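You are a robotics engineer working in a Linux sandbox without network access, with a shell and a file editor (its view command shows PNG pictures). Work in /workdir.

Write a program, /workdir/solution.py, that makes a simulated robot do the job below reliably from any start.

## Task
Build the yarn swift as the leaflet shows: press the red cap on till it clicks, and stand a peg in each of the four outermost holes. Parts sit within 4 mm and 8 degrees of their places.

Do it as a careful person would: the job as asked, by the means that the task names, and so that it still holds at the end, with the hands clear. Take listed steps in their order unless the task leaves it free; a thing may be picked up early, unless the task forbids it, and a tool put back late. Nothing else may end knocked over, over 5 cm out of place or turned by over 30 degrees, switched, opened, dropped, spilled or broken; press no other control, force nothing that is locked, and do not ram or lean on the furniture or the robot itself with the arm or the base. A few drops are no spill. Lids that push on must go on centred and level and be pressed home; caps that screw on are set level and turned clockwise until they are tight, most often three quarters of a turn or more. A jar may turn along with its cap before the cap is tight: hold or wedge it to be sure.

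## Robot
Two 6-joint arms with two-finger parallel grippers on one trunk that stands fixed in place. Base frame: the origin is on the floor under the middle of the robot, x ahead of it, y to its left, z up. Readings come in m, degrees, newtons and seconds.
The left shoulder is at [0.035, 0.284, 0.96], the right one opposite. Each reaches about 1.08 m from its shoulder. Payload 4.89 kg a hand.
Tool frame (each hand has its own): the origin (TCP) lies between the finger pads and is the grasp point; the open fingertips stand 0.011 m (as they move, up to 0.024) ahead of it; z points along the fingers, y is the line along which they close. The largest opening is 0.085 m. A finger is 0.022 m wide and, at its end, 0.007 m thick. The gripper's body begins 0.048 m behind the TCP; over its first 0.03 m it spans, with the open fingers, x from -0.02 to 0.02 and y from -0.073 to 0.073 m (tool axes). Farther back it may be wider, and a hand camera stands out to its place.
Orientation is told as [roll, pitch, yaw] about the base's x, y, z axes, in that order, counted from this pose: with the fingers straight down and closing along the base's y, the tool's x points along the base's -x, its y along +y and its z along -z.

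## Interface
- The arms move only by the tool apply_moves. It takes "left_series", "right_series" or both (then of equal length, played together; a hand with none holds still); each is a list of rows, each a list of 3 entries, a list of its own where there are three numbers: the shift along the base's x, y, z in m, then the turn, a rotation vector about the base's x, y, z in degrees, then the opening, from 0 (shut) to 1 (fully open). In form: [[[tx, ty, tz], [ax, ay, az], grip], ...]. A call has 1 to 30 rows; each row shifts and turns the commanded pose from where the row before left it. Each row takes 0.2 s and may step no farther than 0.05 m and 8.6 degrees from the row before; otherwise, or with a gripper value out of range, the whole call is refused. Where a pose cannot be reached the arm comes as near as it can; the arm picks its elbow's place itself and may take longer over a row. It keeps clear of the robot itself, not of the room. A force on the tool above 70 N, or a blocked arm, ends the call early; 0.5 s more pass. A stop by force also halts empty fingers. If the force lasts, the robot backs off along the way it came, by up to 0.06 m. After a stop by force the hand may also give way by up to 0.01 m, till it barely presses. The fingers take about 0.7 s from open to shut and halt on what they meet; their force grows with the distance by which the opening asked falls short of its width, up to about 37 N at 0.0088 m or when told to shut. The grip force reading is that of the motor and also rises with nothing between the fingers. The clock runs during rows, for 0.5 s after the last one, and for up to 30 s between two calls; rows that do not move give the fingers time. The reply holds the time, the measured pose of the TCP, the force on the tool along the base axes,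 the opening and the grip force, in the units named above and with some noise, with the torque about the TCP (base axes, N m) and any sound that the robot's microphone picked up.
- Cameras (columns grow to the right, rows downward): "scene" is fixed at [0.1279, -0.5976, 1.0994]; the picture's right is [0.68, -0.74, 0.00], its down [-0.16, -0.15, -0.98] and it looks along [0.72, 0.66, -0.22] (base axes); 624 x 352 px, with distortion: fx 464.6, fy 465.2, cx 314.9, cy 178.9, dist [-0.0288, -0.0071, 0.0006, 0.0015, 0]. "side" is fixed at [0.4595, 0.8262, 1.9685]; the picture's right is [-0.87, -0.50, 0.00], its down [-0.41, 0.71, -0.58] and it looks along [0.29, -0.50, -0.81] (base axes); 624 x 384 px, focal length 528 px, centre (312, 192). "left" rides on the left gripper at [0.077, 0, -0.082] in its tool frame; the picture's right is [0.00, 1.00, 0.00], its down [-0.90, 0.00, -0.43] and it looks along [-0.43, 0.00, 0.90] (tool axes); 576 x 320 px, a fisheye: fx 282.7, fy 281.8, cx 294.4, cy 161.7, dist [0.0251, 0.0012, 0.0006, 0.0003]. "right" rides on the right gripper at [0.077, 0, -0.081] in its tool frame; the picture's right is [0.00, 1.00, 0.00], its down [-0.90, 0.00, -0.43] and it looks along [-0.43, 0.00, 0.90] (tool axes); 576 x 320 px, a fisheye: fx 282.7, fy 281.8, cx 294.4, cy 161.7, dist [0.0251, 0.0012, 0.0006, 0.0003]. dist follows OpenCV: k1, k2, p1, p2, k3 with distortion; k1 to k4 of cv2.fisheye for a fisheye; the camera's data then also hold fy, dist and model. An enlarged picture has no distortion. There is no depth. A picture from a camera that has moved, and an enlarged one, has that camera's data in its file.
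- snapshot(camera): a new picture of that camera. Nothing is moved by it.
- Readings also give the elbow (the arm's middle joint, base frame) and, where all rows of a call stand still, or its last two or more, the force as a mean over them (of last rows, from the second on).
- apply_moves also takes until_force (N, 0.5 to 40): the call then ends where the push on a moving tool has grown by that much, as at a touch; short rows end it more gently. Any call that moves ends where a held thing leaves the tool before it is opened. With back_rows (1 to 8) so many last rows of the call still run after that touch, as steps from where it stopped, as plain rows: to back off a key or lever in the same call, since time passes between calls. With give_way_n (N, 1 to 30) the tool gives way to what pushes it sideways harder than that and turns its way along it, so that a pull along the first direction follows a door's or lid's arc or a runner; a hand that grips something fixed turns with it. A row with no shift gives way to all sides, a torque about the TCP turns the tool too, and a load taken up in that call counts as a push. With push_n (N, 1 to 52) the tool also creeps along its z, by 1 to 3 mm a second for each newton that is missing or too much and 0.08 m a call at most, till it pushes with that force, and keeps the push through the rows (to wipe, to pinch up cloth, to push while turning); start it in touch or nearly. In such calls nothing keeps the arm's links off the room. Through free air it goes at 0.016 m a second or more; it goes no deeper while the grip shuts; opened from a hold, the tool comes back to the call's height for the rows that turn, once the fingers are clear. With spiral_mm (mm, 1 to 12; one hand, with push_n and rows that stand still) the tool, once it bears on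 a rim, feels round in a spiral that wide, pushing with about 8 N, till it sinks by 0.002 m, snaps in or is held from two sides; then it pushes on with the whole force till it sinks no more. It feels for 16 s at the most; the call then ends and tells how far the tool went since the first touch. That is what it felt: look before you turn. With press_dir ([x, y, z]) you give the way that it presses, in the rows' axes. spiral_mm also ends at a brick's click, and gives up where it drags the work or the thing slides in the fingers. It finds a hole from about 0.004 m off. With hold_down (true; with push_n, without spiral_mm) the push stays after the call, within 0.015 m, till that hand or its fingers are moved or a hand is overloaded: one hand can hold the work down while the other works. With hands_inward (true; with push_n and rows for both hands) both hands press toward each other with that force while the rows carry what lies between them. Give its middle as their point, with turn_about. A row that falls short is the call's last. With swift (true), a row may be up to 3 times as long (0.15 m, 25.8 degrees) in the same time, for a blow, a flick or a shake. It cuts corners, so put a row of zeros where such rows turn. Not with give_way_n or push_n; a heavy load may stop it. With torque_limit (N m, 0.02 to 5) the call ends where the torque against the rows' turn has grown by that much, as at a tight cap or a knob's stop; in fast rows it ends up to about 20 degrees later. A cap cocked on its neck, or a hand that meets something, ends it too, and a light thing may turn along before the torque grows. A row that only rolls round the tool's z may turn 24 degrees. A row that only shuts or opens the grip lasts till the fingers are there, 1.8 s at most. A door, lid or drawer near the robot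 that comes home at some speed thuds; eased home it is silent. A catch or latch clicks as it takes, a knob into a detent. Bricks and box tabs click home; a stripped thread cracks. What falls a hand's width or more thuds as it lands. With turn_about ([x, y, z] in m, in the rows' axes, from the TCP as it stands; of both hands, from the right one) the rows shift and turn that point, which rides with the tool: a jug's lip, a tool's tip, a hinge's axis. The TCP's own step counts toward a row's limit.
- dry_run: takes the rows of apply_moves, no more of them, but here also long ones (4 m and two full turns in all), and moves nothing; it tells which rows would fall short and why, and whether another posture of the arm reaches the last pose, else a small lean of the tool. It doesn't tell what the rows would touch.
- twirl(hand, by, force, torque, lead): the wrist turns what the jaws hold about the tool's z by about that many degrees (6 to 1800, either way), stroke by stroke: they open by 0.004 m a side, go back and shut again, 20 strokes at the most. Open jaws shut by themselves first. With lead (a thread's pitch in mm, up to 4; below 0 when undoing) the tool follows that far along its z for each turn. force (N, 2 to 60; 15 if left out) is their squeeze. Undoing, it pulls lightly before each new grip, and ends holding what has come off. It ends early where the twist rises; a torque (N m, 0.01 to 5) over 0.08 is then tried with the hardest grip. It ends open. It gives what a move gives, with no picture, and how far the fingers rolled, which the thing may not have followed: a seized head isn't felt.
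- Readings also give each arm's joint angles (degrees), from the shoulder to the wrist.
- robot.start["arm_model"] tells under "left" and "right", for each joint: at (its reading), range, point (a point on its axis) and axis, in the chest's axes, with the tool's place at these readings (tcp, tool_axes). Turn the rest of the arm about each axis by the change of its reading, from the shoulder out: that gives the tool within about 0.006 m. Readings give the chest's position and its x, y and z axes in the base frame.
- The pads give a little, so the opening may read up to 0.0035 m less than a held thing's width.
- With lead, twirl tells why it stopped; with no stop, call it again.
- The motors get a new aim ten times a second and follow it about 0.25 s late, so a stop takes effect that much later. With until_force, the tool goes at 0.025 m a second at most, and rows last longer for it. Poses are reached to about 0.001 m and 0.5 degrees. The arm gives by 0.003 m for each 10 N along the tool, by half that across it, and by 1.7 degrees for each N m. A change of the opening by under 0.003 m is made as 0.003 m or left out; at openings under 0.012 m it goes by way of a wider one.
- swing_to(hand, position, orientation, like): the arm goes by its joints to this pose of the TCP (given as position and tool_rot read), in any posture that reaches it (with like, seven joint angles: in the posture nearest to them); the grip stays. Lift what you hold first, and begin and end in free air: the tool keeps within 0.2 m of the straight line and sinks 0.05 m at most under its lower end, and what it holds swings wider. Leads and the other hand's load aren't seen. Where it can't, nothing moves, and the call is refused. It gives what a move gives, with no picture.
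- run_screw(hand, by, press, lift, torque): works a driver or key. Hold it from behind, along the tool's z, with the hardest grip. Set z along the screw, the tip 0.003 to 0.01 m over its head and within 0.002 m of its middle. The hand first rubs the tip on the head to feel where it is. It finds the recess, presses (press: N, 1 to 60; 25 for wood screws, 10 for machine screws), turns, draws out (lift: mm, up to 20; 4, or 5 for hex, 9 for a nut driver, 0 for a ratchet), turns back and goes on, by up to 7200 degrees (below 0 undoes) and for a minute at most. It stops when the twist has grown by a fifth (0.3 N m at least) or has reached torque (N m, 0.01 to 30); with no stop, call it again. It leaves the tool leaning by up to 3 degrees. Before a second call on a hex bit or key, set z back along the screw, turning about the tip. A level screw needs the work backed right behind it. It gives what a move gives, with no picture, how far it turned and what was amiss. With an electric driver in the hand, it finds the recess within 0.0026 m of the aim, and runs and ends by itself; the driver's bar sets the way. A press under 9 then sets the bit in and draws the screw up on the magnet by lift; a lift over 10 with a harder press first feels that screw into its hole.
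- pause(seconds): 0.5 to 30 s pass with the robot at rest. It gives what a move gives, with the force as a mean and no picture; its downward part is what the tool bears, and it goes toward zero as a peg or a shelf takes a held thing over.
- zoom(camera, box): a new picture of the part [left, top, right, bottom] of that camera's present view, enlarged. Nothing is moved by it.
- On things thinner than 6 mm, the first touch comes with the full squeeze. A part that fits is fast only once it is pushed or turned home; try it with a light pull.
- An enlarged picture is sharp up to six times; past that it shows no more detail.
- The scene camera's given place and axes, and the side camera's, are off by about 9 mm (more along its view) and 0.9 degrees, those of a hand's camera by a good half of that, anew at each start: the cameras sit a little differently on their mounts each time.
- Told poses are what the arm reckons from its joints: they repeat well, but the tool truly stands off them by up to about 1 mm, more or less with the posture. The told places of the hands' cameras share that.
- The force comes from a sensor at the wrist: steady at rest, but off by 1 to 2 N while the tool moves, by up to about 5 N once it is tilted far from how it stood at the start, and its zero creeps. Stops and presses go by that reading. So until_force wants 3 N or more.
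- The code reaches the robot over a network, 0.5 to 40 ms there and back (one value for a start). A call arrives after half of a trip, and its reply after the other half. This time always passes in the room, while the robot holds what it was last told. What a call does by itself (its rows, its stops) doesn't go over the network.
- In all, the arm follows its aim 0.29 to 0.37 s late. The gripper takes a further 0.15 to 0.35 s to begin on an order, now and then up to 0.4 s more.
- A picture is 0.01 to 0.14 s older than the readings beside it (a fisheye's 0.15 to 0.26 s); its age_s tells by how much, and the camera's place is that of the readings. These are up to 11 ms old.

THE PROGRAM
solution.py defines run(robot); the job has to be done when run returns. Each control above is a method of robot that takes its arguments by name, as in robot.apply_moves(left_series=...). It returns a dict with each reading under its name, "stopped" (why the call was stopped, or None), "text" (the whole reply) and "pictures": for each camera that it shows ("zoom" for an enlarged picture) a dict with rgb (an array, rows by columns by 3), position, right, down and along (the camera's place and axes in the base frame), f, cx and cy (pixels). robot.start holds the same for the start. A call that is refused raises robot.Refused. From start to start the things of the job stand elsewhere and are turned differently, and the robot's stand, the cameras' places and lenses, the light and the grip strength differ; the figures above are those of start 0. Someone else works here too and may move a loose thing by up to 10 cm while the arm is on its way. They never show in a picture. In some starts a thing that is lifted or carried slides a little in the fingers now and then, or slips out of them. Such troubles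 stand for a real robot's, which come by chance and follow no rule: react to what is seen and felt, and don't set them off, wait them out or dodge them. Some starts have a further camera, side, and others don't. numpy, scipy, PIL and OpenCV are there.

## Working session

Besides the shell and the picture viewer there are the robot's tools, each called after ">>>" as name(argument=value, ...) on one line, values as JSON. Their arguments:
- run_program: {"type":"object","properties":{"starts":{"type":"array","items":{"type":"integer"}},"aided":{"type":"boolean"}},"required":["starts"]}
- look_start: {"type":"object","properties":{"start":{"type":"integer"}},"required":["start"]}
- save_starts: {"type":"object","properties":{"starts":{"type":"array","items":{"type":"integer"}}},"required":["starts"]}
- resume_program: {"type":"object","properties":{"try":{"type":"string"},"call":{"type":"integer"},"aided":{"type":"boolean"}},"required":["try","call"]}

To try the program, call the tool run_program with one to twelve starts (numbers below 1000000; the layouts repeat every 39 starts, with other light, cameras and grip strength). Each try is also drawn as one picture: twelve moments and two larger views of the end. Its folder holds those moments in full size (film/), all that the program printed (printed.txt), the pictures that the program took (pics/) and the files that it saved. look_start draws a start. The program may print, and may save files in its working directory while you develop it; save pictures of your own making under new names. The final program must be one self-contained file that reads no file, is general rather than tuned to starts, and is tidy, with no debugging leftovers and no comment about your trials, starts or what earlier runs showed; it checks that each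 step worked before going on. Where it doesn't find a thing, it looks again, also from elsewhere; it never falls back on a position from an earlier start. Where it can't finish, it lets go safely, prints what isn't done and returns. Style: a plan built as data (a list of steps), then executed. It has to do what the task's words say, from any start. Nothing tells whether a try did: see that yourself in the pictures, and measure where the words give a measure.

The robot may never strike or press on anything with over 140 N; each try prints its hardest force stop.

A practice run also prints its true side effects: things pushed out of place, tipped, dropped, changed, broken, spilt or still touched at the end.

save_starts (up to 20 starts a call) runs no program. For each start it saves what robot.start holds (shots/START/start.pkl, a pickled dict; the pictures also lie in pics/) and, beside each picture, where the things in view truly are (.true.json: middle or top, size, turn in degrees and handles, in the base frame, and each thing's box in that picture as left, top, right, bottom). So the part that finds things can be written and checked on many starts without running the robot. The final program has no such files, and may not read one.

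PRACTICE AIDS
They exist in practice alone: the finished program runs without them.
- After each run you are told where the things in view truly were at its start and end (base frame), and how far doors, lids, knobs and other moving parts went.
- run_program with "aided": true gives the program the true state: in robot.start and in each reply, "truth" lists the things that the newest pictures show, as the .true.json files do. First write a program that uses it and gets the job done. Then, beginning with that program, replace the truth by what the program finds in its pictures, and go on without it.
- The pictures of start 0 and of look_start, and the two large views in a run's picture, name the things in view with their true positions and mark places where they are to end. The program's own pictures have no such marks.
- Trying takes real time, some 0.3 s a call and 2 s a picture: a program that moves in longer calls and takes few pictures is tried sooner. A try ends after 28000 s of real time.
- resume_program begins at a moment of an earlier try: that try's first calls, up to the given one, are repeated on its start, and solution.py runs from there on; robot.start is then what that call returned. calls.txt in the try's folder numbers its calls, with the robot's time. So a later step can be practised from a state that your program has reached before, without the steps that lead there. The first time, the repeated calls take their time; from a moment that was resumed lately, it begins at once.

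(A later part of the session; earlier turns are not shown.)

>>> run_program(starts=[0,1,2,3,4,5,6,7], aided=true)

```text
start 0: the program ran to its end; ended at 745 s after 342 calls; force stops 0; side effects: none; picture: runs/011_start0/film.png
truly, at the start (base frame, m): cross foot middle [0.875, 0.335, 0.763], turned 0.0 degrees; swift hub middle [0.932, -0.288, 0.764], turned 162.0 degrees; brass collar middle [0.711, -0.158, 0.757], turned -136.0 degrees; swift arm middle [0.9, 0.413, 0.768], turned 0.0 degrees; swift arm middle [0.9, 0.477, 0.768], turned 0.0 degrees; yarn peg middle [0.875, -0.13, 0.803], turned -90.0 degrees; yarn peg middle [0.875, -0.18, 0.803], turned -90.0 degrees; yarn peg middle [0.875, -0.23, 0.803], turned -90.0 degrees; yarn peg middle [0.875, -0.28, 0.803], turned -90.0 degrees; spindle cap middle [0.909, -0.067, 0.76], turned 50.0 degrees
truly, at the end (base frame, m): cross foot middle [0.88, 0.096, 0.763], turned 47.0 degrees; swift hub middle [0.881, 0.095, 0.792], turned 89.0 degrees; brass collar middle [0.88, 0.096, 0.833], turned -148.0 degrees; swift arm middle [0.88, 0.096, 0.816], turned -44.0 degrees; swift arm middle [0.88, 0.096, 0.816], turned 47.0 degrees; yarn peg middle [0.983, 0.205, 0.861], turned -54.0 degrees; yarn peg middle [0.777, -0.013, 0.861], turned -78.0 degrees; yarn peg middle [0.771, 0.199, 0.861], turned -93.0 degrees; yarn peg middle [0.989, -0.008, 0.861], turned -77.0 degrees; spindle cap middle [0.88, 0.096, 0.853], turned 35.0 degrees
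stand the first peg: the fingers met something on their way to the peg 3
stand the third peg: the peg 4 is not where it was
The yarn swift is built.

start 1: the program ran to its end; ended at 416 s after 204 calls; force stops 0; side effects: none; picture: runs/011_start1/film.png
truly, at the start (base frame, m): cross foot middle [0.772, 0.224, 0.763], turned 166.0 degrees; swift hub middle [0.635, -0.164, 0.761], turned -131.0 degrees; brass collar middle [0.765, -0.166, 0.757], turned -74.0 degrees; swift arm middle [0.85, 0.363, 0.768], turned 0.0 degrees; swift arm middle [0.85, 0.427, 0.768], turned 0.0 degrees; yarn peg middle [0.825, -0.18, 0.803], turned -90.0 degrees; yarn peg middle [0.825, -0.23, 0.803], turned -90.0 degrees; yarn peg middle [0.825, -0.28, 0.803], turned -90.0 degrees; yarn peg middle [0.825, -0.33, 0.803], turned -90.0 degrees; spindle cap middle [0.874, -0.342, 0.76], turned -138.0 degrees; spindle foot middle [0.835, 0.045, 0.802], turned -45.0 degrees; yarn swift project board middle [0.84, 0.045, 0.753], turned -90.0 degrees
truly, at the end (base frame, m): cross foot middle [0.834, 0.045, 0.763], turned -135.0 degrees; swift hub middle [0.834, 0.045, 0.792], turned -149.0 degrees; brass collar middle [0.765, -0.166, 0.757], turned -74.0 degrees; swift arm middle [0.833, 0.045, 0.816], turned -45.0 degrees; swift arm middle [0.788, 0.226, 0.758], turned 19.0 degrees; yarn peg middle [0.825, -0.18, 0.803], turned -90.0 degrees; yarn peg middle [0.825, -0.23, 0.803], turned -90.0 degrees; yarn peg middle [0.825, -0.28, 0.803], turned -90.0 degrees; yarn peg middle [0.825, -0.33, 0.803], turned -90.0 degrees; spindle cap middle [0.874, -0.342, 0.76], turned -138.0 degrees
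slot the second arm into it: the upper arm left the fingers
slot the second arm into it: the upper arm left the fingers
slot the second arm into it: the upper arm is not where it was
Not done: slot the second arm into it; slide the collar on; press the cap on till it clicks; stand the first peg; stand the second peg; stand the third peg; stand the fourth peg

start 2: the program ran to its end; ended at 606 s after 267 calls; force stops 0; side effects: none; picture: runs/011_start2/film.png
truly, at the start (base frame, m): cross foot middle [0.83, 0.298, 0.763], turned 27.0 degrees; swift hub middle [0.66, -0.005, 0.764], turned 170.0 degrees; brass collar middle [0.917, -0.103, 0.757], turned -5.0 degrees; swift arm middle [0.85, 0.413, 0.768], turned 0.0 degrees; swift arm middle [0.85, 0.477, 0.768], turned 0.0 degrees; yarn peg middle [0.825, -0.13, 0.803], turned -90.0 degrees; yarn peg middle [0.825, -0.18, 0.803], turned -90.0 degrees; yarn peg middle [0.825, -0.23, 0.803], turned -90.0 degrees; yarn peg middle [0.825, -0.28, 0.803], turned -90.0 degrees; spindle cap middle [0.784, -0.405, 0.753], turned 137.0 degrees; spindle foot middle [0.835, 0.095, 0.802], turned -45.0 degrees; yarn swift project board middle [0.84, 0.095, 0.753], turned -90.0 degrees
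truly, at the end (base frame, m): cross foot middle [0.836, 0.096, 0.763], turned 45.0 degrees; swift hub middle [0.837, 0.096, 0.792], turned -175.0 degrees; brass collar middle [0.837, 0.096, 0.833], turned 55.0 degrees; swift arm middle [0.837, 0.097, 0.816], turned -45.0 degrees; swift arm middle [0.837, 0.097, 0.816], turned 45.0 degrees; yarn peg middle [0.943, 0.202, 0.861], turned -49.0 degrees; yarn peg middle [0.943, -0.009, 0.861], turned -91.0 degrees; yarn peg middle [0.73, -0.009, 0.861], turned -75.0 degrees; yarn peg middle [0.73, 0.202, 0.861], turned -75.0 degrees; spindle cap middle [0.837, 0.096, 0.853], turned 18.0 degrees
The yarn swift is built.

start 3: the program ran to its end; ended at 649 s after 293 calls; force stops 0; side effects: none; picture: runs/011_start3/film.png
truly, at the start (base frame, m): cross foot middle [0.905, 0.28, 0.763], turned -170.0 degrees; swift hub middle [0.874, -0.392, 0.764], turned -169.0 degrees; brass collar middle [0.938, -0.196, 0.757], turned 176.0 degrees; swift arm middle [0.9, 0.363, 0.768], turned 0.0 degrees; swift arm middle [0.9, 0.427, 0.768], turned 0.0 degrees; yarn peg middle [0.875, -0.18, 0.803], turned -90.0 degrees; yarn peg middle [0.875, -0.23, 0.803], turned -90.0 degrees; yarn peg middle [0.875, -0.28, 0.803], turned -90.0 degrees; yarn peg middle [0.875, -0.33, 0.803], turned -90.0 degrees; spindle cap middle [0.739, -0.376, 0.76], turned -108.0 degrees; spindle foot middle [0.885, 0.045, 0.802], turned -45.0 degrees; yarn swift project board middle [0.89, 0.045, 0.753], turned -90.0 degrees
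truly, at the end (base frame, m): cross foot middle [0.886, 0.045, 0.763], turned -135.0 degrees; swift hub middle [0.885, 0.045, 0.792], turned 145.0 degrees; brass collar middle [0.886, 0.045, 0.833], turned -152.0 degrees; swift arm middle [0.885, 0.045, 0.816], turned -46.0 degrees; swift arm middle [0.886, 0.045, 0.816], turned 43.0 degrees; yarn peg middle [0.996, 0.147, 0.861], turned -81.0 degrees; yarn peg middle [0.775, -0.056, 0.861], turned -81.0 degrees; yarn peg middle [0.782, 0.153, 0.861], turned -76.0 degrees; yarn peg middle [0.989, -0.063, 0.861], turned -95.0 degrees; spindle cap middle [0.885, 0.045, 0.855], turned -93.0 degrees
slide the collar on: the fingers did not close on the collar
The yarn swift is built.

start 4: the program ran to its end; ended at 626 s after 294 calls; force stops 0; side effects: none; picture: runs/011_start4/film.png
truly, at the start (base frame, m): cross foot middle [0.875, 0.285, 0.763], turned 0.0 degrees; swift hub middle [0.824, -0.288, 0.764], turned -7.0 degrees; brass collar middle [0.717, 0.026, 0.757], turned -111.0 degrees; swift arm middle [0.9, 0.363, 0.768], turned 0.0 degrees; swift arm middle [0.9, 0.427, 0.768], turned 0.0 degrees; yarn peg middle [0.875, -0.18, 0.803], turned -90.0 degrees; yarn peg middle [0.875, -0.23, 0.803], turned -90.0 degrees; yarn peg middle [0.875, -0.28, 0.803], turned -90.0 degrees; yarn peg middle [0.875, -0.33, 0.803], turned -90.0 degrees; spindle cap middle [0.997, -0.095, 0.76], turned -156.0 degrees
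truly, at the end (base frame, m): cross foot middle [0.887, 0.047, 0.763], turned 45.0 degrees; swift hub middle [0.887, 0.047, 0.792], turned 27.0 degrees; brass collar middle [0.887, 0.046, 0.833], turned -125.0 degrees; swift arm middle [0.887, 0.047, 0.816], turned -28.0 degrees; swift arm middle [0.887, 0.047, 0.816], turned 62.0 degrees; yarn peg middle [0.958, 0.179, 0.861], turned -62.0 degrees; yarn peg middle [1.046, 0.122, 0.757], turned 74.0 degrees; yarn peg middle [0.875, -0.28, 0.803], turned -90.0 degrees; yarn peg middle [0.875, -0.33, 0.803], turned -90.0 degrees; spindle cap middle [0.887, 0.047, 0.855], turned 159.0 degrees
stand the first peg: the peg 2 is not where it was
stand the first peg: the spindle foot is not where it was
stand the first peg: the spindle foot is not where it was
Not done: stand the first peg; stand the second peg; stand the third peg; stand the fourth peg

start 5: the program ran to its end; ended at 681 s after 328 calls; force stops 0; side effects: none; picture: runs/011_start5/film.png
truly, at the start (base frame, m): cross foot middle [0.778, 0.228, 0.763], turned 0.0 degrees; swift hub middle [0.661, -0.098, 0.764], turned -148.0 degrees; brass collar middle [0.906, -0.323, 0.757], turned 123.0 degrees; swift arm middle [0.85, 0.363, 0.768], turned 0.0 degrees; swift arm middle [0.85, 0.427, 0.768], turned 0.0 degrees; yarn peg middle [0.825, -0.18, 0.803], turned -90.0 degrees; yarn peg middle [0.825, -0.23, 0.803], turned -90.0 degrees; yarn peg middle [0.825, -0.28, 0.803], turned -90.0 degrees; yarn peg middle [0.825, -0.33, 0.803], turned -90.0 degrees; spindle cap middle [0.773, -0.257, 0.76], turned 38.0 degrees; spindle foot middle [0.835, 0.045, 0.802], turned -45.0 degrees; yarn swift project board middle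 [0.84, 0.045, 0.753], turned -90.0 degrees
truly, at the end (base frame, m): cross foot middle [0.835, 0.043, 0.763], turned 46.0 degrees; swift hub middle [0.835, 0.043, 0.792], turned -133.0 degrees; brass collar middle [0.835, 0.043, 0.833], turned 139.0 degrees; swift arm middle [0.835, 0.043, 0.816], turned -43.0 degrees; swift arm middle [0.835, 0.043, 0.816], turned 47.0 degrees; yarn peg middle [0.938, 0.152, 0.861], turned -77.0 degrees; yarn peg middle [0.732, -0.066, 0.861], turned -75.0 degrees; yarn peg middle [0.725, 0.145, 0.861], turned -75.0 degrees; yarn peg middle [0.944, -0.06, 0.861], turned -100.0 degrees; spindle cap middle [0.835, 0.043, 0.855], turned 54.0 degrees
lay the first arm on, notch up: the lower arm left the fingers
slot the second arm into it: the upper arm left the fingers
The yarn swift is built.

start 6: the program ran to its end; ended at 603 s after 283 calls; force stops 0; side effects: none; picture: runs/011_start6/film.png
truly, at the start (base frame, m): cross foot middle [0.737, 0.23, 0.762], turned -17.0 degrees; swift hub middle [0.898, -0.135, 0.764], turned 59.0 degrees; brass collar middle [0.764, -0.34, 0.757], turned 123.0 degrees; swift arm middle [0.85, 0.363, 0.768], turned 0.0 degrees; swift arm middle [0.85, 0.427, 0.768], turned 0.0 degrees; yarn peg middle [0.825, -0.18, 0.803], turned -90.0 degrees; yarn peg middle [0.825, -0.23, 0.803], turned -90.0 degrees; yarn peg middle [0.825, -0.28, 0.803], turned -90.0 degrees; yarn peg middle [0.825, -0.33, 0.803], turned -90.0 degrees; spindle cap middle [0.652, -0.299, 0.76], turned 93.0 degrees; spindle foot middle [0.835, 0.045, 0.802], turned -45.0 degrees; yarn swift project board middle [0.84, 0.045, 0.753], turned -90.0 degrees
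truly, at the end (base frame, m): cross foot middle [0.835, 0.045, 0.763], turned 45.0 degrees; swift hub middle [0.835, 0.045, 0.792], turned 87.0 degrees; brass collar middle [0.835, 0.045, 0.833], turned 164.0 degrees; swift arm middle [0.835, 0.045, 0.816], turned -48.0 degrees; swift arm middle [0.835, 0.045, 0.816], turned 42.0 degrees; yarn peg middle [0.947, 0.145, 0.861], turned -104.0 degrees; yarn peg middle [0.724, -0.055, 0.861], turned -103.0 degrees; yarn peg middle [0.735, 0.157, 0.861], turned -82.0 degrees; yarn peg middle [0.935, -0.067, 0.861], turned -168.0 degrees; spindle cap middle [0.835, 0.045, 0.855], turned 124.0 degrees
The yarn swift is built.

start 7: the program ran to its end; ended at 622 s after 293 calls; force stops 0; side effects: none; picture: runs/011_start7/film.png
truly, at the start (base frame, m): cross foot middle [0.718, 0.276, 0.762], turned -169.0 degrees; swift hub middle [0.656, -0.227, 0.764], turned -47.0 degrees; brass collar middle [0.674, -0.392, 0.757], turned 0.0 degrees; swift arm middle [0.85, 0.363, 0.768], turned 0.0 degrees; swift arm middle [0.85, 0.427, 0.768], turned 0.0 degrees; yarn peg middle [0.825, -0.18, 0.803], turned -90.0 degrees; yarn peg middle [0.825, -0.23, 0.803], turned -90.0 degrees; yarn peg middle [0.825, -0.28, 0.803], turned -90.0 degrees; yarn peg middle [0.825, -0.33, 0.803], turned -90.0 degrees; spindle cap middle [0.908, -0.136, 0.76], turned -143.0 degrees
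truly, at the end (base frame, m): cross foot middle [0.837, 0.045, 0.763], turned -135.0 degrees; swift hub middle [0.838, 0.045, 0.792], turned -18.0 degrees; brass collar middle [0.838, 0.045, 0.833], turned 60.0 degrees; swift arm middle [0.838, 0.045, 0.816], turned -45.0 degrees; swift arm middle [0.838, 0.045, 0.816], turned 46.0 degrees; yarn peg middle [0.942, 0.152, 0.861], turned -77.0 degrees; yarn peg middle [0.733, -0.063, 0.861], turned -74.0 degrees; yarn peg middle [0.731, 0.151, 0.861], turned -76.0 degrees; yarn peg middle [0.944, -0.061, 0.861], turned -92.0 degrees; spindle cap middle [0.837, 0.045, 0.855], turned -113.0 degrees
lay the first arm on, notch up: the lower arm left the fingers
The yarn swift is built.
```

```bash
cd /workdir; for s in 0 2 3 6; do echo == $s; awk '/TRANSFER cap/{f=1} /TRANSFER peg/{f=0} f' runs/011_start$s/debug.txt | grep -A9 "LOWER \[" | cut -c1-330; done; echo; grep -h "push_n" runs/011_start*/debug.txt | sed 's/.*w 0\.[0-9]* //' | sed 's/[0-9.]\+/N/g' | sort | uniq -c | cut -c1-400
```

```text
== 0
[ 450.2 #203] LOWER [875.63  97.17 870.68] y-14 l25
[ 452.1 #204]    move left 4 {'until_force': 5} [876.1  97.1 889. ] F [0.6, -0.5, -1.0] T [0.04, 0.02, 0.04] w 0.0256 []
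[ 455.5 #205]    move left 13 {'until_force': 5} [875.7  97.3 873.1] F [0.4, -0.6, 0.9] T [0.07, 0.04, 0.06] w 0.0256 ['stopped in row 13 (left hand): TOUCH']
[ 463.2 #206]    move left 1 {'push_n': 32, 'spiral_mm': 3, 'press_dir': [0, 0, -1]} [872.7  98.  870.9] F [0.1, -0.9, 1.6] T [0.06, 0.03, 0.08] w 0.0256 ['the left tool went since the first touch: [-0.0028, 0.0007, -0.0021]', 'heard: snap', 'stopped in row 1 (left hand): it sank and bears again, or is held from two sides; the c
[ 463.2 #206]   -> lower True
[ 464.4 #207]    move left 1 {} [872.7  98.  870.9] F [1.1, -0.4, -0.6] T [0.03, 0.1, 0.02] w 0.0404 []
[ 466.1 #208] CHECK_SEAT [882.54  95.3  852.63] yaw -43.9 tilt 0.0
[ 467.1 #210]    fit90 CAP [210] sup 0.95 [880.69  95.53 853.63] yaw -13.5 tilt 0.1 d [ 0.3  -0.27  0.36] [ 0.3   2.94 -0.  ] | spindle cap err [ 0.69 -0.47  0.63] yaw 35.0 tilt 0 0.1s
[ 467.1 #210]   -> check_seat True
[ 467.1 #210]   -> transfer True
== 2
[ 400.8 #184] LOWER [821.34  94.88 866.69] y-0 l49
[ 402.9 #185]    move right 4 {'until_force': 5} [820.9  95.1 884.9] F [0.1, 1.9, 1.5] T [-0.17, 0.2, -0.23] w 0.0256 []
[ 406.2 #186]    move right 13 {'until_force': 5} [820.3  94.9 869.6] F [-0.8, 2.6, 2.7] T [-0.21, 0.22, -0.31] w 0.0256 ['stopped in row 13 (right hand): TOUCH']
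[ 423.5 #187]    move right 1 {'push_n': 32, 'spiral_mm': 3, 'press_dir': [0, 0, -1]} [821.8  94.8 869.1] F [-3.9, 9.7, 9.6] T [-0.01, 0.11, -0.16] w 0.0256 ['the right tool went since the first touch: [0.0014, -0.0001, -0.0002]']
[ 424.9 #188]    move right 3 {'until_force': 5} [821.3  95.2 868. ] F [0.0, 3.5, 2.3] T [-0.25, 0.09, -0.28] w 0.0256 ['heard: snap', 'stopped in row 3 (right hand): TOUCH']
[ 424.9 #188]   -> lower True
[ 426.2 #189]    move right 1 {} [822.2  94.2 867.9] F [-0.3, 1.9, 1.2] T [-0.17, 0.12, -0.24] w 0.0404 []
[ 427.9 #190] CHECK_SEAT [834.48  95.21 852.21] yaw -45.1 tilt 0.0
[ 429.0 #192]    fit84 CAP [192] sup 0.86 [835.56  96.14 853.42] yaw -177.5 tilt 0.1 d [-0.92  0.13 -0.31] [ 0.33 -0.81 -0.  ] | spindle cap err [-1.44  0.14  0.42] yaw 18.0 tilt 0 0.2s
[ 429.0 #192]   -> check_seat True
== 3
[ 457.2 #212] LOWER [877.62  43.59 869.69] y15 l20
[ 459.1 #213]    move right 4 {'until_force': 5} [877.4  42.9 887.7] F [1.1, -0.9, 0.3] T [0.09, 0.15, 0.09] w 0.0257 []
[ 462.5 #214]    move right 13 {'until_force': 5} [877.5  43.4 872.1] F [1.7, -1.0, 1.6] T [0.2, 0.3, 0.11] w 0.0257 ['stopped in row 13 (right hand): TOUCH']
[ 479.8 #215]    move right 1 {'push_n': 32, 'spiral_mm': 3, 'press_dir': [0, 0, -1]} [878.1  42.8 871.6] F [-3.4, 0.9, 8.5] T [0.11, 0.11, 0.06] w 0.0257 ['the right tool went since the first touch: [0.0006, -0.0003, -0.0002]']
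[ 479.8 #215]   -> lower True
[ 481.6 #216]    move right 1 {} [878.1  42.7 871. ] F [1.1, -0.8, 0.0] T [0.09, 0.14, 0.06] w 0.0396 []
[ 483.2 #217] CHECK_SEAT [883.8   45.6  850.08] yaw -45.2 tilt 0.0
[ 484.3 #219]    fit92 CAP [219] sup 0.99 [884.33  44.99 852.13] yaw 14.3 tilt 0.2 d [-0.04  0.09  0.09] [-0.44  0.61  0.  ] | spindle cap err [-1.67  0.99 -2.87] yaw -93.0 tilt 0 0.1s
[ 484.3 #219]   -> check_seat True
[ 484.3 #219]   -> transfer True
== 6
[ 391.3 #182] LOWER [831.93  46.   873.19] y-15 l10
[ 393.3 #183]    move left 4 {'until_force': 5} [832.6  46.7 891.8] F [-0.6, -0.2, -0.6] T [0.01, -0.11, 0.0] w 0.0256 []
[ 396.8 #184]    move left 13 {'until_force': 5} [832.1  46.3 874.9] F [-0.5, -0.1, 0.7] T [-0.02, -0.11, 0.02] w 0.0256 ['stopped in row 13 (left hand): TOUCH']
[ 396.8 #184]   -> lower True
[ 398.0 #185]    move left 1 {} [832.   46.3 874.9] F [-0.4, 0.2, -0.2] T [-0.04, -0.07, 0.01] w 0.0396 []
[ 399.6 #186] CHECK_SEAT [836.48  45.09 853.45] yaw -45.0 tilt 0.0
[ 400.7 #188]    fit83 CAP [188] sup 0.97 [836.11  45.43 855.65] yaw 30.1 tilt 0.1 d [-0.33  0.31  0.51] [ 0.13 -0.33 -0.  ] | spindle cap err [1.11 0.43 0.65] yaw 123.0 tilt 0 0.2s
[ 400.7 #188]   -> check_seat True
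[ 400.7 #188]   -> transfer True

      2 ['the left tool went since the first touch: [-N, -N, -N]', 'stopped in row N (left hand): it sank and bears again, or is held from two sides; the commanded pose is now the measured one']
      2 ['the left tool went since the first touch: [-N, -N, -N]']
      1 ['the left tool went since the first touch: [-N, N, -N]', 'heard: snap', 'stopped in row N (left hand): it sank and bears again, or is held from two sides; the commanded pose is now the measured one']
      2 ['the left tool went since the first touch: [-N, N, -N]', 'stopped in row N (left hand): it sank and bears again, or is held from two sides; the commanded pose is now the measured one']
      3 ['the left tool went since the first touch: [N, -N, -N]', 'stopped in row N (left hand): it sank and bears again, or is held from two sides; the commanded pose is now the measured one']
      1 ['the left tool went since the first touch: [N, N, -N]', 'heard: pop', 'stopped in row N (left hand): it sank and bears again, or is held from two sides; the commanded pose is now the measured one']
      1 ['the left tool went since the first touch: [N, N, -N]', 'stopped in row N (left hand): it sank and bears again, or is held from two sides; the commanded pose is now the measured one']
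      1 ['the right tool went since the first touch: [-N, -N, -N]', 'heard: snap', 'stopped in row N (right hand): it sank and bears again, or is held from two sides; the commanded pose is now the measured one']
      2 ['the right tool went since the first touch: [N, -N, -N]']
```

```bash
cd /workdir; cat > ctx.sh <<'E'
#!/bin/bash
# ctx.sh run pattern before after
grep -B${3:-4} -A${4:-1} -E "$2" runs/$1/debug.txt | grep -v "!! transfer" | sed -e 's/  */ /g' -e "s/'until_force'/uf/; s/, 'spiral_mm': 3, 'press_dir': \[0, 0, -1\]//; s/the commanded pose is now the measured one//; s/stopped in row/stop/" | cut -c1-${5:-230}
E
chmod +x ctx.sh; echo 0; ./ctx.sh 011_start0 '!! pick' 5 0; echo 3; ./ctx.sh 011_start3 '!! pick' 6 0;  echo 1; ./ctx.sh 011_start1 '!! (pick|place)' 5 0; echo 5; ./ctx.sh 011_start5 '!! (pick|place)' 3 0; echo 7; ./ctx.sh 011_start7 '!! (pick|place)' 3 0
```

```text
0
[ 477.1 #214] fit93 UPPER_ARM [212, 214] sup 0.93 [881.55 95.85 815.7 ] yaw 47.3 tilt 0.2 d [-0.37 -0.22 -0.1 ] [ 0. -0.02 0.48] | swift arm err [ 0.55 -0.15 -0.3 ] yaw -44.0 tilt 0 1.0s
[ 477.1 #214] PICK 
[ 481.3 #215] move left 1 {} [841.8 129.1 956.4] F [0.1, 0.4, -0.9] T [-0.07, 0.0, 0.0] w 0.0304 []
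[ 484.0 #217] fit94 PEG [217] sup 0.98 [ 875.32 -180.13 803.28] yaw 0.0 tilt 0.1 d [-0.32 1.18 -1.4 ] [ 0.05 -0.08 0. ] | yarn peg err [ 0.32 -0.13 0.28] yaw -90.0 tilt 0 0.1s
[ 487.5 #218] move left 18 {uf: 6} [ 871. -177.8 843.3] F [0.5, -0.2, 0.7] T [0.04, 0.05, 0.03] w 0.0304 ['stop 14 (left hand): TOUCH']
[ 487.5 #218] !! pick the fingers met something on their way to the peg 3
--
[ 614.6 #280] fit112 SPINDLE_FOOT [278, 280] sup 0.86 [881.69 95.31 763.84] yaw -44.0 tilt 0.0 d [ 0.03 -0.41 0.22] [ 0. -0. -0.02] | spindle foot err [ 1.69 -0.69 0.84] yaw -44.0 tilt 0 1.9s
[ 614.6 #280] fit113 LOWER_ARM [278, 280] sup 0.96 [881.56 94.88 817.6 ] yaw -44.1 tilt 0.2 d [0.01 0.29 0.41] [-0.01 -0.01 -0.07] | swift arm err [ 0.56 -1.12 1.6 ] yaw -44.0 tilt 0 1.7s
[ 614.6 #280] fit114 UPPER_ARM [278, 280] sup 0.93 [881.65 94.85 817.73] yaw 46.2 tilt 0.2 d [0.02 0.52 0.17] [-0.01 0.07 -0.81] | swift arm err [ 0.65 -1.15 1.73] yaw -44.0 tilt 0 1.2s
[ 614.6 #280] PICK 
[ 620.9 #282] fit115 PEG [282] sup 0.07 [ 877.36 -280.83 804.53] yaw 0.0 tilt 0.7 d [ 1.33 -0.18 0.17] [ 0.02 -0.55 -0. ] | yarn peg err [ 2.36 -50.83 1.53] yaw -90.0 tilt 0 0.2s
[ 620.9 #282] !! pick the peg 4 is not where it was
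3
[ 340.9 #155] fit70 UPPER_ARM [153, 155] sup 0.95 [883.91 45.42 813.75] yaw 44.8 tilt 0.1 d [ 0.28 0.07 -0.16] [-0. 0.13 0.08] | swift arm err [-1.09 0.42 -2.25] yaw 45.0 tilt 180 1.6s
[ 340.9 #155] PICK 
[ 345.2 #156] move right 1 {} [727. 45.9 888.5] F [1.7, -0.4, 0.5] T [0.06, 0.22, 0.07] w 0.0446 []
[ 348.8 #158] fit71 COLLAR [158] sup 0.94 [ 936.55 -195.16 754.78] yaw -0.0 tilt 0.0 d [-0.35 0.12 0.4 ] [ 0.25 -0.12 -0. ] | brass collar err [-1.45 0.84 -2.22] yaw 176.0 tilt 0 0.2s
[ 351.9 #159] move right 11 {uf: 6} [ 930.5 -194.8 778.5] F [0.3, -0.2, 0.6] T [0.05, 0.06, 0.02] w 0.0446 []
[ 354.1 #160] move right 1 {} [ 930.5 -194.8 778.6] F [0.4, 0.0, 0.7] T [0.03, 0.07, 0.01] w 0.0 []
[ 354.1 #160] !! pick the fingers did not close on the collar
1
[ 291.5 #137] fit63 UPPER_ARM [137] sup 1.00 [850.01 426.04 768.07] yaw -0.0 tilt 0.1 d [-0.21 0.08 -0.17] [-0.05 -0.04 -0.08] | swift arm err [ 0.01 -0.96 0.07] yaw 0.0 tilt 180 0.2s
[ 294.8 #138] move left 12 {uf: 6} [805.4 426.3 786.4] F [0.0, -0.3, 0.2] T [0.04, -0.01, 0.0] w 0.044 []
[ 297.0 #139] move left 1 {} [805.2 426.2 786.6] F [-0.7, -0.1, 0.8] T [0.0, -0.14, -0.01] w 0.03 []
[ 298.6 #140] PLACE 
[ 301.3 #141] move left 20 {} [803.6 283.3 911.6] F [-0.3, 0.5, 0.6] T [-0.1, -0.03, -0.01] w 0.0 ['heard: thud', 'stop 8 (left hand): the held thing left the tool; ']
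[ 301.3 #141] !! place the upper arm left the fingers
--
[ 347.9 #169] fit67 UPPER_ARM [169] sup 1.00 [848.28 354.96 768.31] yaw 8.4 tilt 0.2 d [-0.4 0.08 0.09] [-0.04 -0.11 -0.01] | swift arm err [ 0.28 -1.04 0.31] yaw 8.0 tilt 180 0.2s
[ 351.0 #170] move left 11 {uf: 6} [804.3 348.8 786.7] F [0.0, -0.4, -0.1] T [0.07, 0.01, -0.02] w 0.0443 []
[ 353.2 #171] move left 1 {} [804.2 348.8 786.7] F [0.0, -0.4, 0.1] T [0.08, 0.0, -0.01] w 0.03 []
[ 354.9 #172] PLACE 
[ 357.7 #173] move left 18 {} [802.4 195.2 911.7] F [0.0, 0.1, 0.0] T [-0.03, 0.0, -0.01] w 0.0 ['heard: thud', 'stop 9 (left hand): the held thing left the tool; ']
[ 357.7 #173] !! place the upper arm left the fingers
--
[ 400.5 #198] fit69 SPINDLE_FOOT [196, 198] sup 0.86 [833.57 43.6 763.43] yaw -45.1 tilt 0.2 d [ 0.18 -0.14 -0.01] [-0. 0. 0.06] | spindle foot err [-0.43 -1.4 0.43] yaw -45.0 tilt 0 1.5s
[ 400.5 #198] fit70 LOWER_ARM [196, 198] sup 0.94 [833.11 43.93 816.57] yaw -45.2 tilt 0.1 d [-0.05 0. 0.06] [ 0. -0.03 -0.03] | swift arm err [ 0.11 -1.07 0.57] yaw -45.0 tilt 0 1.0s
[ 400.5 #198] PICK 
[ 404.0 #199] move left 1 {} [861. 198.4 887.1] F [-0.4, -0.8, 0.7] T [0.16, -0.11, 0.02] w 0.0443 []
[ 409.3 #201] fit71 UPPER_ARM [201] sup 0.23 [843.83 275.58 758.9 ] yaw 18.9 tilt 0.1 d [-0.03 7.99 -0. ] [-0.05 -0.01 0.2 ] | swift arm err [55.83 49.58 0.9 ] yaw 19.0 tilt 180 0.2s
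[ 409.3 #201] !! pick the upper arm is not where it was
5
[ 260.8 #124] move left 11 {uf: 6} [803.3 362.4 784.2] F [0.1, 0.5, 0.3] T [-0.08, 0.01, 0.03] w 0.044 []
[ 262.8 #125] move left 1 {} [803.3 362.4 784.4] F [0.3, 0.1, -0.5] T [0.01, 0.06, 0.01] w 0.0299 []
[ 264.6 #126] move left 5 {} [803.6 362.1 833.6] F [0.2, 0.1, -0.2] T [-0.01, 0.04, 0.0] w 0.0 ['stop 5 (left hand): the held thing left the tool; ']
[ 264.6 #126] !! pick the lower arm left the fingers
--
[ 352.2 #174] move left 1 {} [803.9 426.9 784.5] F [-0.3, 0.2, -0.3] T [-0.02, -0.01, 0.01] w 0.0299 []
[ 353.8 #175] PLACE 
[ 356.2 #176] move left 20 {} [803.1 342.7 909.7] F [0.3, 0.3, -0.6] T [-0.06, 0.07, 0.02] w 0.0 ['stop 6 (left hand): the held thing left the tool; ']
[ 356.2 #176] !! place the upper arm left the fingers
7
[ 250.5 #120] move left 1 {} [804.8 362.5 785.9] F [0.5, 0.1, -0.4] T [-0.04, -0.09, 0.02] w 0.03 []
[ 252.1 #121] PLACE 
[ 254.6 #122] move left 16 {} [804.3 203.2 911. ] F [1.6, -0.3, -0.4] T [0.05, 0.26, -0.02] w 0.0 ['heard: thud', 'stop 9 (left hand): the held thing left the tool; ']
[ 254.6 #122] !! place the lower arm left the fingers
```

```bash
cd /workdir; awk '/TRANSFER peg/{f=1} f' runs/011_start4/debug.txt | sed -e 's/  */ /g' | cut -c1-215 | head -64
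```

```text
[ 412.3 #190] TRANSFER peg 2 left cost 2.3 pick [ 870.34 -175.99 811.77] y-30 l35 seat [993.06 152.42 862.28] real 651
[ 428.0 #195] fit84 SPINDLE_FOOT [193, 195] sup 0.88 [884.29 43.57 762.03] yaw -44.7 tilt 0.1 d [ 0.52 -3.77 -1.54] [-0. -0. 0.33] | spindle foot err [-0.71 -1.43 -0.97] yaw -45.0 tilt 0 1.0s
[ 428.0 #195] fit85 LOWER_ARM [193, 195] sup 0.96 [884.35 44.44 814.88] yaw -44.1 tilt 0.1 d [-0.45 0.02 -0.68] [-0. 0.04 1.02] | swift arm err [-0.65 -0.56 -1.12] yaw -44.0 tilt 0 1.0s
[ 428.0 #195] fit86 UPPER_ARM [193, 195] sup 0.87 [884.14 44.38 815.03] yaw 46.2 tilt 0.1 d [ 0.33 0.19 -0.62] [-0.01 0.06 1.27] | swift arm err [-0.86 -0.62 -0.97] yaw -44.0 tilt 0 1.5s
[ 428.0 #195] PICK 
[ 432.5 #196] move left 1 {} [845.8 82.7 956.5] F [-0.4, -0.4, 0.5] T [0.05, -0.05, 0.01] w 0.03 []
[ 435.1 #198] fit87 PEG [198] sup 0.95 [ 874.42 -181.7 801.25] yaw 0.0 tilt 0.1 d [-0.41 -3.12 -3.13] [-0.06 0.13 0. ] | yarn peg err [-0.58 -1.7 -1.75] yaw -90.0 tilt 0 0.3s
[ 439.7 #199] move left 18 {'until_force': 6} [ 870.5 -178.8 808.6] F [-0.8, -1.2, -0.3] T [0.15, -0.12, 0.15] w 0.03 []
[ 441.3 #200] move left 1 {} [ 870.5 -178.8 808.6] F [-0.1, -1.2, -0.5] T [0.13, -0.04, 0.12] w 0.0155 []
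[ 443.4 #201] PLACE 
[ 448.5 #203] fit88 PEG [203] sup 0.88 [987.54 151.45 891.3 ] yaw 16.0 tilt 0.4 d [-0.09 -1.61 0.34] [ 0.05 0.06 -0.04] | yarn peg err [ 0.54 -1.55 -1.7 ] yaw -73.0 tilt 0 0.1s
[ 448.5 #203] fit89 PEG [203] sup 0.86 [987.95 151.37 891.11] yaw 16.0 tilt 0.2 d [-0.32 -1.6 0.74] [ 0.07 0.28 -0.07] | yarn peg err [ 0.95 -1.63 -1.89] yaw -73.0 tilt 0 0.2s
[ 448.5 #203] fit90 UPPER_ARM [203] sup 0.83 [885.11 43.32 815.15] yaw 46.1 tilt 0.1 d [-0.09 -1.44 0.12] [ 0. -0. -0.13] | swift arm err [ 0.11 -1.68 -0.85] yaw -44.0 tilt 0 0.2s
[ 448.5 #203] LOWER [984.19 154.32 867.7 ] y-14 l35
[ 450.5 #204] move left 4 {'until_force': 5} [983.6 154.8 887.3] F [-0.3, -0.9, -0.9] T [0.09, -0.09, 0.11] w 0.0155 []
[ 453.2 #205] move left 15 {'until_force': 5} [983.8 155.3 877.6] F [0.3, -0.9, 1.4] T [0.1, -0.05, 0.07] w 0.0155 ['stopped in row 11 (left hand): TOUCH']
[ 458.1 #206] move left 1 {'push_n': 8, 'spiral_mm': 3, 'press_dir': [0, 0, -1]} [984.3 157.1 851.4] F [0.2, -0.6, 2.2] T [0.08, 0.0, 0.08] w 0.0155 ['the left tool went since the first touch: [0.0004, 0.0016, -0.02
[ 458.1 #206] -> lower True
[ 459.4 #207] move left 1 {} [984.2 156.8 849.4] F [0.2, -1.6, 0.4] T [0.22, 0.01, 0.15] w 0.0297 []
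[ 461.2 #208] CHECK_SEAT [989.1 151.45 860.09] yaw 46.1 tilt 0.0
[ 462.3 #210] fit91 PEG [210] sup 0.57 [988.6 151.47 844.58] yaw 15.8 tilt 0.6 d [-1.06 -2.26 0.69] [ 1.94 -1.5 0. ] | yarn peg err [ 0.6 -2.53 -16.42] yaw -77.0 tilt 0 0.2s
[ 467.4 #214] fit92 PEG [212, 214] sup 0.67 [988.06 152.41 853. ] yaw 15.8 tilt 0.4 d [-1.63 -1.47 9.12] [ 1.64 -1.7 -0. ] | yarn peg err [ 0.06 -1.59 -8. ] yaw -77.0 tilt 0 0.8s
[ 467.4 #214] -> check_seat False
[ 467.4 #214] -> transfer False
[ 467.4 #214] TRANSFER peg 2 left cost 1.9 pick [983.6 152.44 860.83] y-0 l30 seat [989.1 151.45 860.09] real 763
[ 475.2 #218] fit93 SPINDLE_FOOT [216, 218] sup 0.89 [884.5 44.08 761.5 ] yaw -44.8 tilt 0.1 d [-0.2 0.51 -0.53] [-0. -0.01 -0.06] | spindle foot err [-0.5 -0.92 -1.5 ] yaw -45.0 tilt 0 1.0s
[ 475.2 #218] fit94 LOWER_ARM [216, 218] sup 0.92 [883.89 44.46 814.39] yaw -42.7 tilt 0.1 d [-0.14 -0.82 0.04] [0.02 0.03 1.46] | swift arm err [-1.11 -0.54 -1.61] yaw -43.0 tilt 0 0.8s
[ 475.2 #218] fit95 UPPER_ARM [216, 218] sup 0.84 [884.63 44.46 814.02] yaw 46.7 tilt 0.1 d [-0.02 0.94 -0.6 ] [-0.03 0. 0.68] | swift arm err [-0.37 -0.54 -1.98] yaw -43.0 tilt 0 1.0s
[ 475.2 #218] PICK 
[ 480.9 #220] fit96 PEG [220] sup 0.65 [989.04 151.86 854.09] yaw -0.0 tilt 1.1 d [ 0.97 -0.56 1.1 ] [0.23 0.78 0. ] | yarn peg err [ 1.04 -2.14 -6.91] yaw -77.0 tilt 0 0.1s
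[ 480.9 #220] !! pick the peg 2 is not where it was
[ 480.9 #220] !! transfer the peg 2 is not where it was
[ 480.9 #220] RECOVER 
[ 482.9 #221] FIND peg 2
[ 482.9 #221] SURVEY 
[ 487.6 #223] move left 1 {} [ 639.8 80.5 1029.7] F [0.2, -0.4, 0.0] T [0.07, 0.02, 0.01] w 0.0851 []
[ 499.2 #231] move right 1 {} [ 639.8 -79.9 1029.9] F [-0.3, -0.1, -0.6] T [0.03, -0.05, 0.01] w 0.0851 []
[ 510.5 #240] fit97 PEG [238, 240] sup 0.98 [ 874.94 -279.01 804.45] yaw 0.0 tilt 0.1 d [-10.06 3.99 4.9 ] [-0.07 -0.08 0. ] | yarn peg err [-0.06 0.99 1.45] yaw -90.0 tilt 0 0.7s
[ 510.5 #240] TRANSFER peg 4 left cost 3.3 pick [ 868.07 -222.34 813.68] y-45 l45 seat [987.42 153.74 858.94] real 836
[ 526.3 #245] fit98 SPINDLE_FOOT [243, 245] sup 0.74 [884.56 44.42 761.38] yaw -44.7 tilt 0.1 d [-0.21 0.29 -0.12] [ 0.01 -0.01 0.05] | spindle foot err [-0.44 -0.58 -1.62] yaw -45.0 tilt 0 1.1s
[ 526.3 #245] fit99 LOWER_ARM [243, 245] sup 0.92 [883.92 44.43 814.61] yaw -42.7 tilt 0.1 d [ 0.25 -0.3 0.34] [ 0. 0.01 -0.08] | swift arm err [-1.08 -0.57 -1.39] yaw -43.0 tilt 0 0.9s
[ 526.3 #245] fit100 UPPER_ARM [243, 245] sup 0.84 [884.83 44.57 814.04] yaw 46.7 tilt 0.2 d [-0.07 -0.28 0.13] [-0. 0.02 -0.07] | swift arm err [-0.17 -0.43 -1.96] yaw -43.0 tilt 0 0.9s
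[ 526.3 #245] PICK 
[ 530.9 #246] move left 1 {} [868.8 136. 939.8] F [-0.6, -0.4, -0.1] T [0.05, -0.09, 0.03] w 0.03 []
[ 534.0 #248] fit101 PEG [248] sup 0.99 [ 874.52 -232.24 801.55] yaw -0.0 tilt 0.2 d [-0.07 -3.38 -2.94] [-0.08 0.21 0. ] | yarn peg err [-0.48 -2.24 -1.45] yaw -90.0 tilt 0 0.2s
[ 538.5 #249] move left 18 {'until_force': 6} [ 868.2 -225.6 810.6] F [0.7, -0.9, -0.5] T [0.06, 0.03, 0.03] w 0.03 []
[ 539.7 #250] move left 1 {} [ 868.3 -225.4 810.6] F [1.2, -0.4, -0.5] T [0.1, -0.04, 0.05] w 0.0158 []
[ 541.8 #251] PLACE 
[ 546.4 #253] fit102 PEG [253] sup 0.84 [987.05 152.87 895.78] yaw 32.0 tilt 0.6 d [-0.02 -1.73 0.25] [ 0.1 0.03 -0.1 ] | yarn peg err [ 1.05 -2.13 -1.22] yaw -58.0 tilt 1 0.1s
[ 546.4 #253] fit103 PEG [253] sup 0.81 [988.13 152.66 895.4 ] yaw 32.0 tilt 0.4 d [-0.52 -1.69 1.31] [ 0.16 0.56 -0.15] | yarn peg err [ 2.13 -2.34 -1.6 ] yaw -58.0 tilt 1 0.1s
[ 546.4 #253] fit104 UPPER_ARM [253] sup 0.05 [884.9 44.5 814.05] yaw 46.7 tilt 0.2 d [-0. -0.09 0.01] [ 0. -0. -0.01] | swift arm err [-1.1 -0.5 -2.95] yaw -40.0 tilt 2 0.1s
[ 546.4 #253] LOWER [978.89 157.66 868.27] y-13 l45
[ 548.7 #254] move left 6 {'until_force': 5} [978.4 157.4 883.7] F [0.6, -0.9, 1.5] T [0.13, 0.06, 0.09] w 0.0158 []
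[ 551.5 #255] move left 11 {'until_force': 5} [978.7 157. 868.4] F [-0.1, -2.4, 4.6] T [0.24, 0.12, 0.14] w 0.0158 []
[ 551.5 #255] -> lower True
[ 553.8 #256] move left 1 {} [977.2 155.4 868.7] F [-0.8, -4.1, 0.9] T [0.16, 0.01, 0.15] w 0.0287 []
[ 555.7 #257] CHECK_SEAT [987.65 153.84 858.9 ] yaw 46.7 tilt 0.0
[ 556.7 #259] fit105 PEG [259] sup 0.37 [986.78 156.43 856.74] yaw 31.6 tilt 1.4 d [ 1.22 3.15 -2.26] [-1.01 -1.24 -0. ] | yarn peg err [ 28.78 -22.57 -4.26] yaw -62.0 tilt 0 0.1s
[ 561.9 #263] fit106 PEG [261, 263] sup 0.28 [982.47 164.09 853.28] yaw 31.6 tilt 0.1 d [ 1.57 11.94 -5.71] [-0.07 -0.4 -0. ] | yarn peg err [ 24.47 -14.91 -7.72] yaw -62.0 tilt 0 0.6s
[ 561.9 #263] -> check_seat False
[ 561.9 #263] -> transfer False
[ 561.9 #263] FIND peg 4
[ 561.9 #263] SURVEY 
[ 567.3 #265] move left 1 {} [ 641.2 80.6 1029.6] F [-0.2, -0.3, -0.1] T [0.04, -0.03, 0.01] w 0.0851 []
```

```bash
cd /workdir; for s in 0 4; do echo == $s; grep -E "FIND peg|PEG .[0-9]+, [0-9]+.|END peg|TRANSFER peg" runs/011_start$s/debug.txt | sed -e 's/  */ /g' | cut -c1-190 | head -22; done; for s in 0 2 3 5 6 7; do echo == $s; awk '/TRANSFER peg/{f=1} f' runs/011_start$s/debug.txt | grep -B2 -A1 push_n | sed -e 's/  */ /g' | cut -c1-250; done
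```

```text
== 0
[ 83.8 #44] FIND peg 1
[ 95.8 #49] fit19 PEG [47, 49] sup 0.86 [ 875.59 -281.45 804.55] yaw -0.0 tilt 0.2 d [-6.41 1.55 3.03] [-0.14 0.1 -0. ] | yarn peg err [ 0.59 -1.45 1.55] yaw -90.0 tilt 0 0.7s
[ 95.8 #49] FIND peg 2
[ 101.8 #53] fit20 PEG [51, 53] sup 0.88 [ 875.45 -231.23 805.04] yaw 0.0 tilt 0.1 d [-0.55 0.77 3.51] [-0.11 -0.02 0. ] | yarn peg err [ 0.45 -1.23 2.04] yaw -90.0 tilt 0 0.8s
[ 101.8 #53] FIND peg 3
[ 108.0 #57] fit21 PEG [55, 57] sup 0.88 [ 875.64 -181.3 804.68] yaw -0.0 tilt 0.2 d [-3.36 -0.3 3.15] [-0.11 0.13 0. ] | yarn peg err [ 0.64 -1.3 1.68] yaw -90.0 tilt 0 1.6s
[ 108.0 #57] FIND peg 4
[ 117.3 #61] fit22 PEG [59, 61] sup 0.86 [ 876.04 -280.64 804.36] yaw 0.0 tilt 0.4 d [-11.96 5.36 2.84] [-0.4 -0.09 0. ] | yarn peg err [ 1.04 -0.64 1.36] yaw -90.0 tilt 0 0.7s
[ 467.1 #210] TRANSFER peg 3 left cost 2.3 pick [ 871.18 -178.7 812.07] y-30 l35 seat [985.96 205.16 861.13] real 734
[ 489.4 #219] FIND peg 3
[ 517.4 #238] fit95 PEG [236, 238] sup 0.88 [ 875.85 -132.24 804.73] yaw -0.0 tilt 0.2 d [-0.15 0.76 3.21] [-0.1 0.13 0. ] | yarn peg err [ 0.85 -1.24 1.73] yaw -90.0 tilt 0 0.6s
[ 517.4 #238] TRANSFER peg 3 left cost 1.9 pick [ 871.96 -129.97 812.54] y-30 l30 seat [983.16 206.16 860.8 ] real 816
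[ 564.7 #257] TRANSFER peg 1 right cost 3.0 pick [ 869.5 -283.06 813.59] y15 l35 seat [989.1 -8.26 861.46] real 894
[ 607.8 #276] TRANSFER peg 4 right cost 1.9 pick [ 871.67 -281.76 812.17] y15 l30 seat [773.55 199.21 861.53] real 961
[ 622.7 #283] FIND peg 4
[ 653.9 #303] fit116 PEG [301, 303] sup 0.98 [ 875.37 -181.05 804.98] yaw -0.0 tilt 0.1 d [-3.63 -0.05 3.46] [-0.12 0.01 -0. ] | yarn peg err [ 0.37 -1.05 1.98] yaw -90.0 tilt 0 0.6s
[ 653.9 #303] TRANSFER peg 2 right cost 1.9 pick [ 871.1 -232.38 812.85] y15 l30 seat [773.64 199.26 862.13] real 1034
[ 695.2 #321] TRANSFER peg 4 left cost 2.3 pick [ 870.9 -178.45 812.36] y-30 l35 seat [777.51 -13.23 862.92] real 1098
[ 745.2 #342] END peg 1 True [987.23 -8.82 862.34] yaw 15.8 tilt 0.3
[ 745.2 #342] END peg 2 True [771.8 200.3 861.99] yaw 16.1 tilt 0.2
[ 745.2 #342] END peg 3 True [983.38 206.03 861.31] yaw 32.3 tilt 0.2
[ 745.2 #342] END peg 4 True [776.84 -12.9 860.9 ] yaw 0.7 tilt 0.1
== 4
[ 84.1 #43] FIND peg 1
[ 95.3 #48] fit19 PEG [46, 48] sup 0.87 [ 874.76 -278.62 804.66] yaw 0.0 tilt 0.1 d [-4.24 1.38 5.11] [-0.03 -0.08 -0. ] | yarn peg err [-0.24 1.38 1.66] yaw -90.0 tilt 0 0.7s
[ 95.3 #48] FIND peg 2
[ 101.6 #52] fit20 PEG [50, 52] sup 0.86 [ 874.83 -178.58 804.39] yaw 0.0 tilt 0.1 d [-4.17 -0.58 4.84] [-0.01 -0.05 0. ] | yarn peg err [-0.17 1.42 1.39] yaw -90.0 tilt 0 1.5s
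[ 101.6 #52] FIND peg 3
[ 108.3 #56] fit21 PEG [54, 56] sup 0.87 [ 874.54 -328.34 804.65] yaw 0.0 tilt 0.1 d [-7.46 5.66 5.1 ] [-0.05 -0.09 -0. ] | yarn peg err [-0.46 1.66 1.65] yaw -90.0 tilt 0 1.0s
[ 108.3 #56] FIND peg 4
[ 114.7 #60] fit22 PEG [58, 60] sup 0.89 [ 874.59 -228.86 804.49] yaw 0.0 tilt 0.1 d [-7.41 3.14 4.94] [-0.04 -0.07 -0. ] | yarn peg err [-0.41 1.14 1.49] yaw -90.0 tilt 0 1.9s
[ 412.3 #190] TRANSFER peg 2 left cost 2.3 pick [ 870.34 -175.99 811.77] y-30 l35 seat [993.06 152.42 862.28] real 651
[ 467.4 #214] fit92 PEG [212, 214] sup 0.67 [988.06 152.41 853. ] yaw 15.8 tilt 0.4 d [-1.63 -1.47 9.12] [ 1.64 -1.7 -0. ] | yarn peg err [ 0.06 -1.59 -8. ] yaw -77.0 tilt 0 0.8s
[ 467.4 #214] TRANSFER peg 2 left cost 1.9 pick [983.6 152.44 860.83] y-0 l30 seat [989.1 151.45 860.09] real 763
[ 482.9 #221] FIND peg 2
[ 510.5 #240] fit97 PEG [238, 240] sup 0.98 [ 874.94 -279.01 804.45] yaw 0.0 tilt 0.1 d [-10.06 3.99 4.9 ] [-0.07 -0.08 0. ] | yarn peg err [-0.06 0.99 1.45] yaw -90.0 tilt 0 0.7s
[ 510.5 #240] TRANSFER peg 4 left cost 3.3 pick [ 868.07 -222.34 813.68] y-45 l45 seat [987.42 153.74 858.94] real 836
[ 561.9 #263] fit106 PEG [261, 263] sup 0.28 [982.47 164.09 853.28] yaw 31.6 tilt 0.1 d [ 1.57 11.94 -5.71] [-0.07 -0.4 -0. ] | yarn peg err [ 24.47 -14.91 -7.72] yaw -62.0 tilt 0 0.6s
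[ 561.9 #263] FIND peg 4
[ 588.9 #281] fit107 PEG [279, 281] sup 0.95 [ 874.99 -328.95 804.92] yaw -0.0 tilt 0.1 d [-10.01 5.05 5.37] [ 0.06 -0.11 -0. ] | yarn peg err [-0.01 1.05 1.92] yaw -90.0 tilt 0 0.7s
[ 588.9 #281] TRANSFER peg 1 left cost 5.6 pick [ 864.45 -268.32 816.86] y-45 l50 seat [987.65 153.84 858.9 ] real 984
[ 607.1 #287] TRANSFER peg 1 left cost 5.6 pick [ 864.45 -268.32 816.86] y-45 l50 seat [987.65 153.84 858.9 ] real 1009
[ 626.3 #294] END peg 1 False [ 874.76 -278.62 804.66] yaw 0.0 tilt 0.1
[ 626.3 #294] END peg 2 False [ 874.94 -279.01 804.45] yaw 0.0 tilt 0.1
[ 626.3 #294] END peg 3 False [ 874.54 -328.34 804.65] yaw 0.0 tilt 0.1
== 0
== 2
== 3
== 5
== 6
== 7
```

```bash
cd /workdir; ls runs | tail -9; wc -l src/*; for s in 0 1 2 3 4 5 6 7; do echo "== $s spirals: $(grep -c push_n runs/011_start$s/debug.txt) lower False: $(grep -c 'lower False' runs/011_start$s/debug.txt) $(tail -1 runs/011_start$s/debug.txt)"; awk '/TRANSFER/{n=$0; sub(/.*TRANSFER /,"",n); sub(/ cost.*/,"",n)} /push_n/{x=$0; sub(/.*first touch: /,"",x); print "    " n ": " substr(x,1,75)}' runs/011_start$s/debug.txt; done
```

```text
010_start5
011_start0
011_start1
011_start2
011_start3
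011_start4
011_start5
011_start6
011_start7
  258 src/a_geometry.py
  255 src/b_vision.py
   89 src/c_survey.py
  165 src/d_arm.py
  101 src/e_kit.py
  523 src/f_builder.py
   69 src/z_debug.py
 1460 total
== 0 spirals: 3 lower False: 0 [ 745.2 #342] real 1175.6550965309143
    cross foot left: [-0.0018, -0.0008, -0.0039]']
    upper arm left: [0.0019, -0.0012, -0.0087]', 'stopped in row 1 (left hand): it sank and bea
    cap left: [-0.0028, 0.0007, -0.0021]', 'heard: snap', 'stopped in row 1 (left hand): 
== 1 spirals: 1 lower False: 0 [ 416.5 #204] real 592.190244436264
    cross foot left: [-0.002, 0.0004, -0.0126]', 'stopped in row 1 (left hand): it sank and bear
== 2 spirals: 2 lower False: 0 [ 605.6 #267] real 985.945955991745
    upper arm left: [-0.0001, -0.0002, -0.0098]', 'stopped in row 1 (left hand): it sank and be
    cap right: [0.0014, -0.0001, -0.0002]']
== 3 spirals: 2 lower False: 0 [ 648.9 #293] real 1083.8438777923584
    lower arm left: [-0.0003, 0.0001, -0.0473]', 'stopped in row 1 (left hand): it sank and bea
    cap right: [0.0006, -0.0003, -0.0002]']
== 4 spirals: 3 lower False: 0 [ 626.3 #294] real 1033.0059654712677
    cross foot left: [-0.0007, -0.0003, -0.0128]', 'stopped in row 1 (left hand): it sank and be
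    cap right: [-0.0024, -0.0006, -0.0175]', 'heard: snap', 'stopped in row 1 (right hand)
    peg 2 left: [0.0004, 0.0016, -0.0251]', 'heard: pop', 'stopped in row 1 (left hand): it
== 5 spirals: 2 lower False: 0 [ 681.2 #328] real 1044.3293099403381
    hub left: [-0.0034, -0.0019, -0.0002]']
    upper arm left: [0.0017, 0.0005, -0.009]', 'stopped in row 1 (left hand): it sank and bears
== 6 spirals: 0 lower False: 0 [ 603.4 #283] real 1014.3360240459442
== 7 spirals: 2 lower False: 0 [ 621.5 #293] real 957.3772718906403
    lower arm left: [0.0003, -0.0001, -0.0464]', 'stopped in row 1 (left hand): it sank and bea
    upper arm left: [0.0028, -0.0007, -0.0089]', 'stopped in row 1 (left hand): it sank and bea
```

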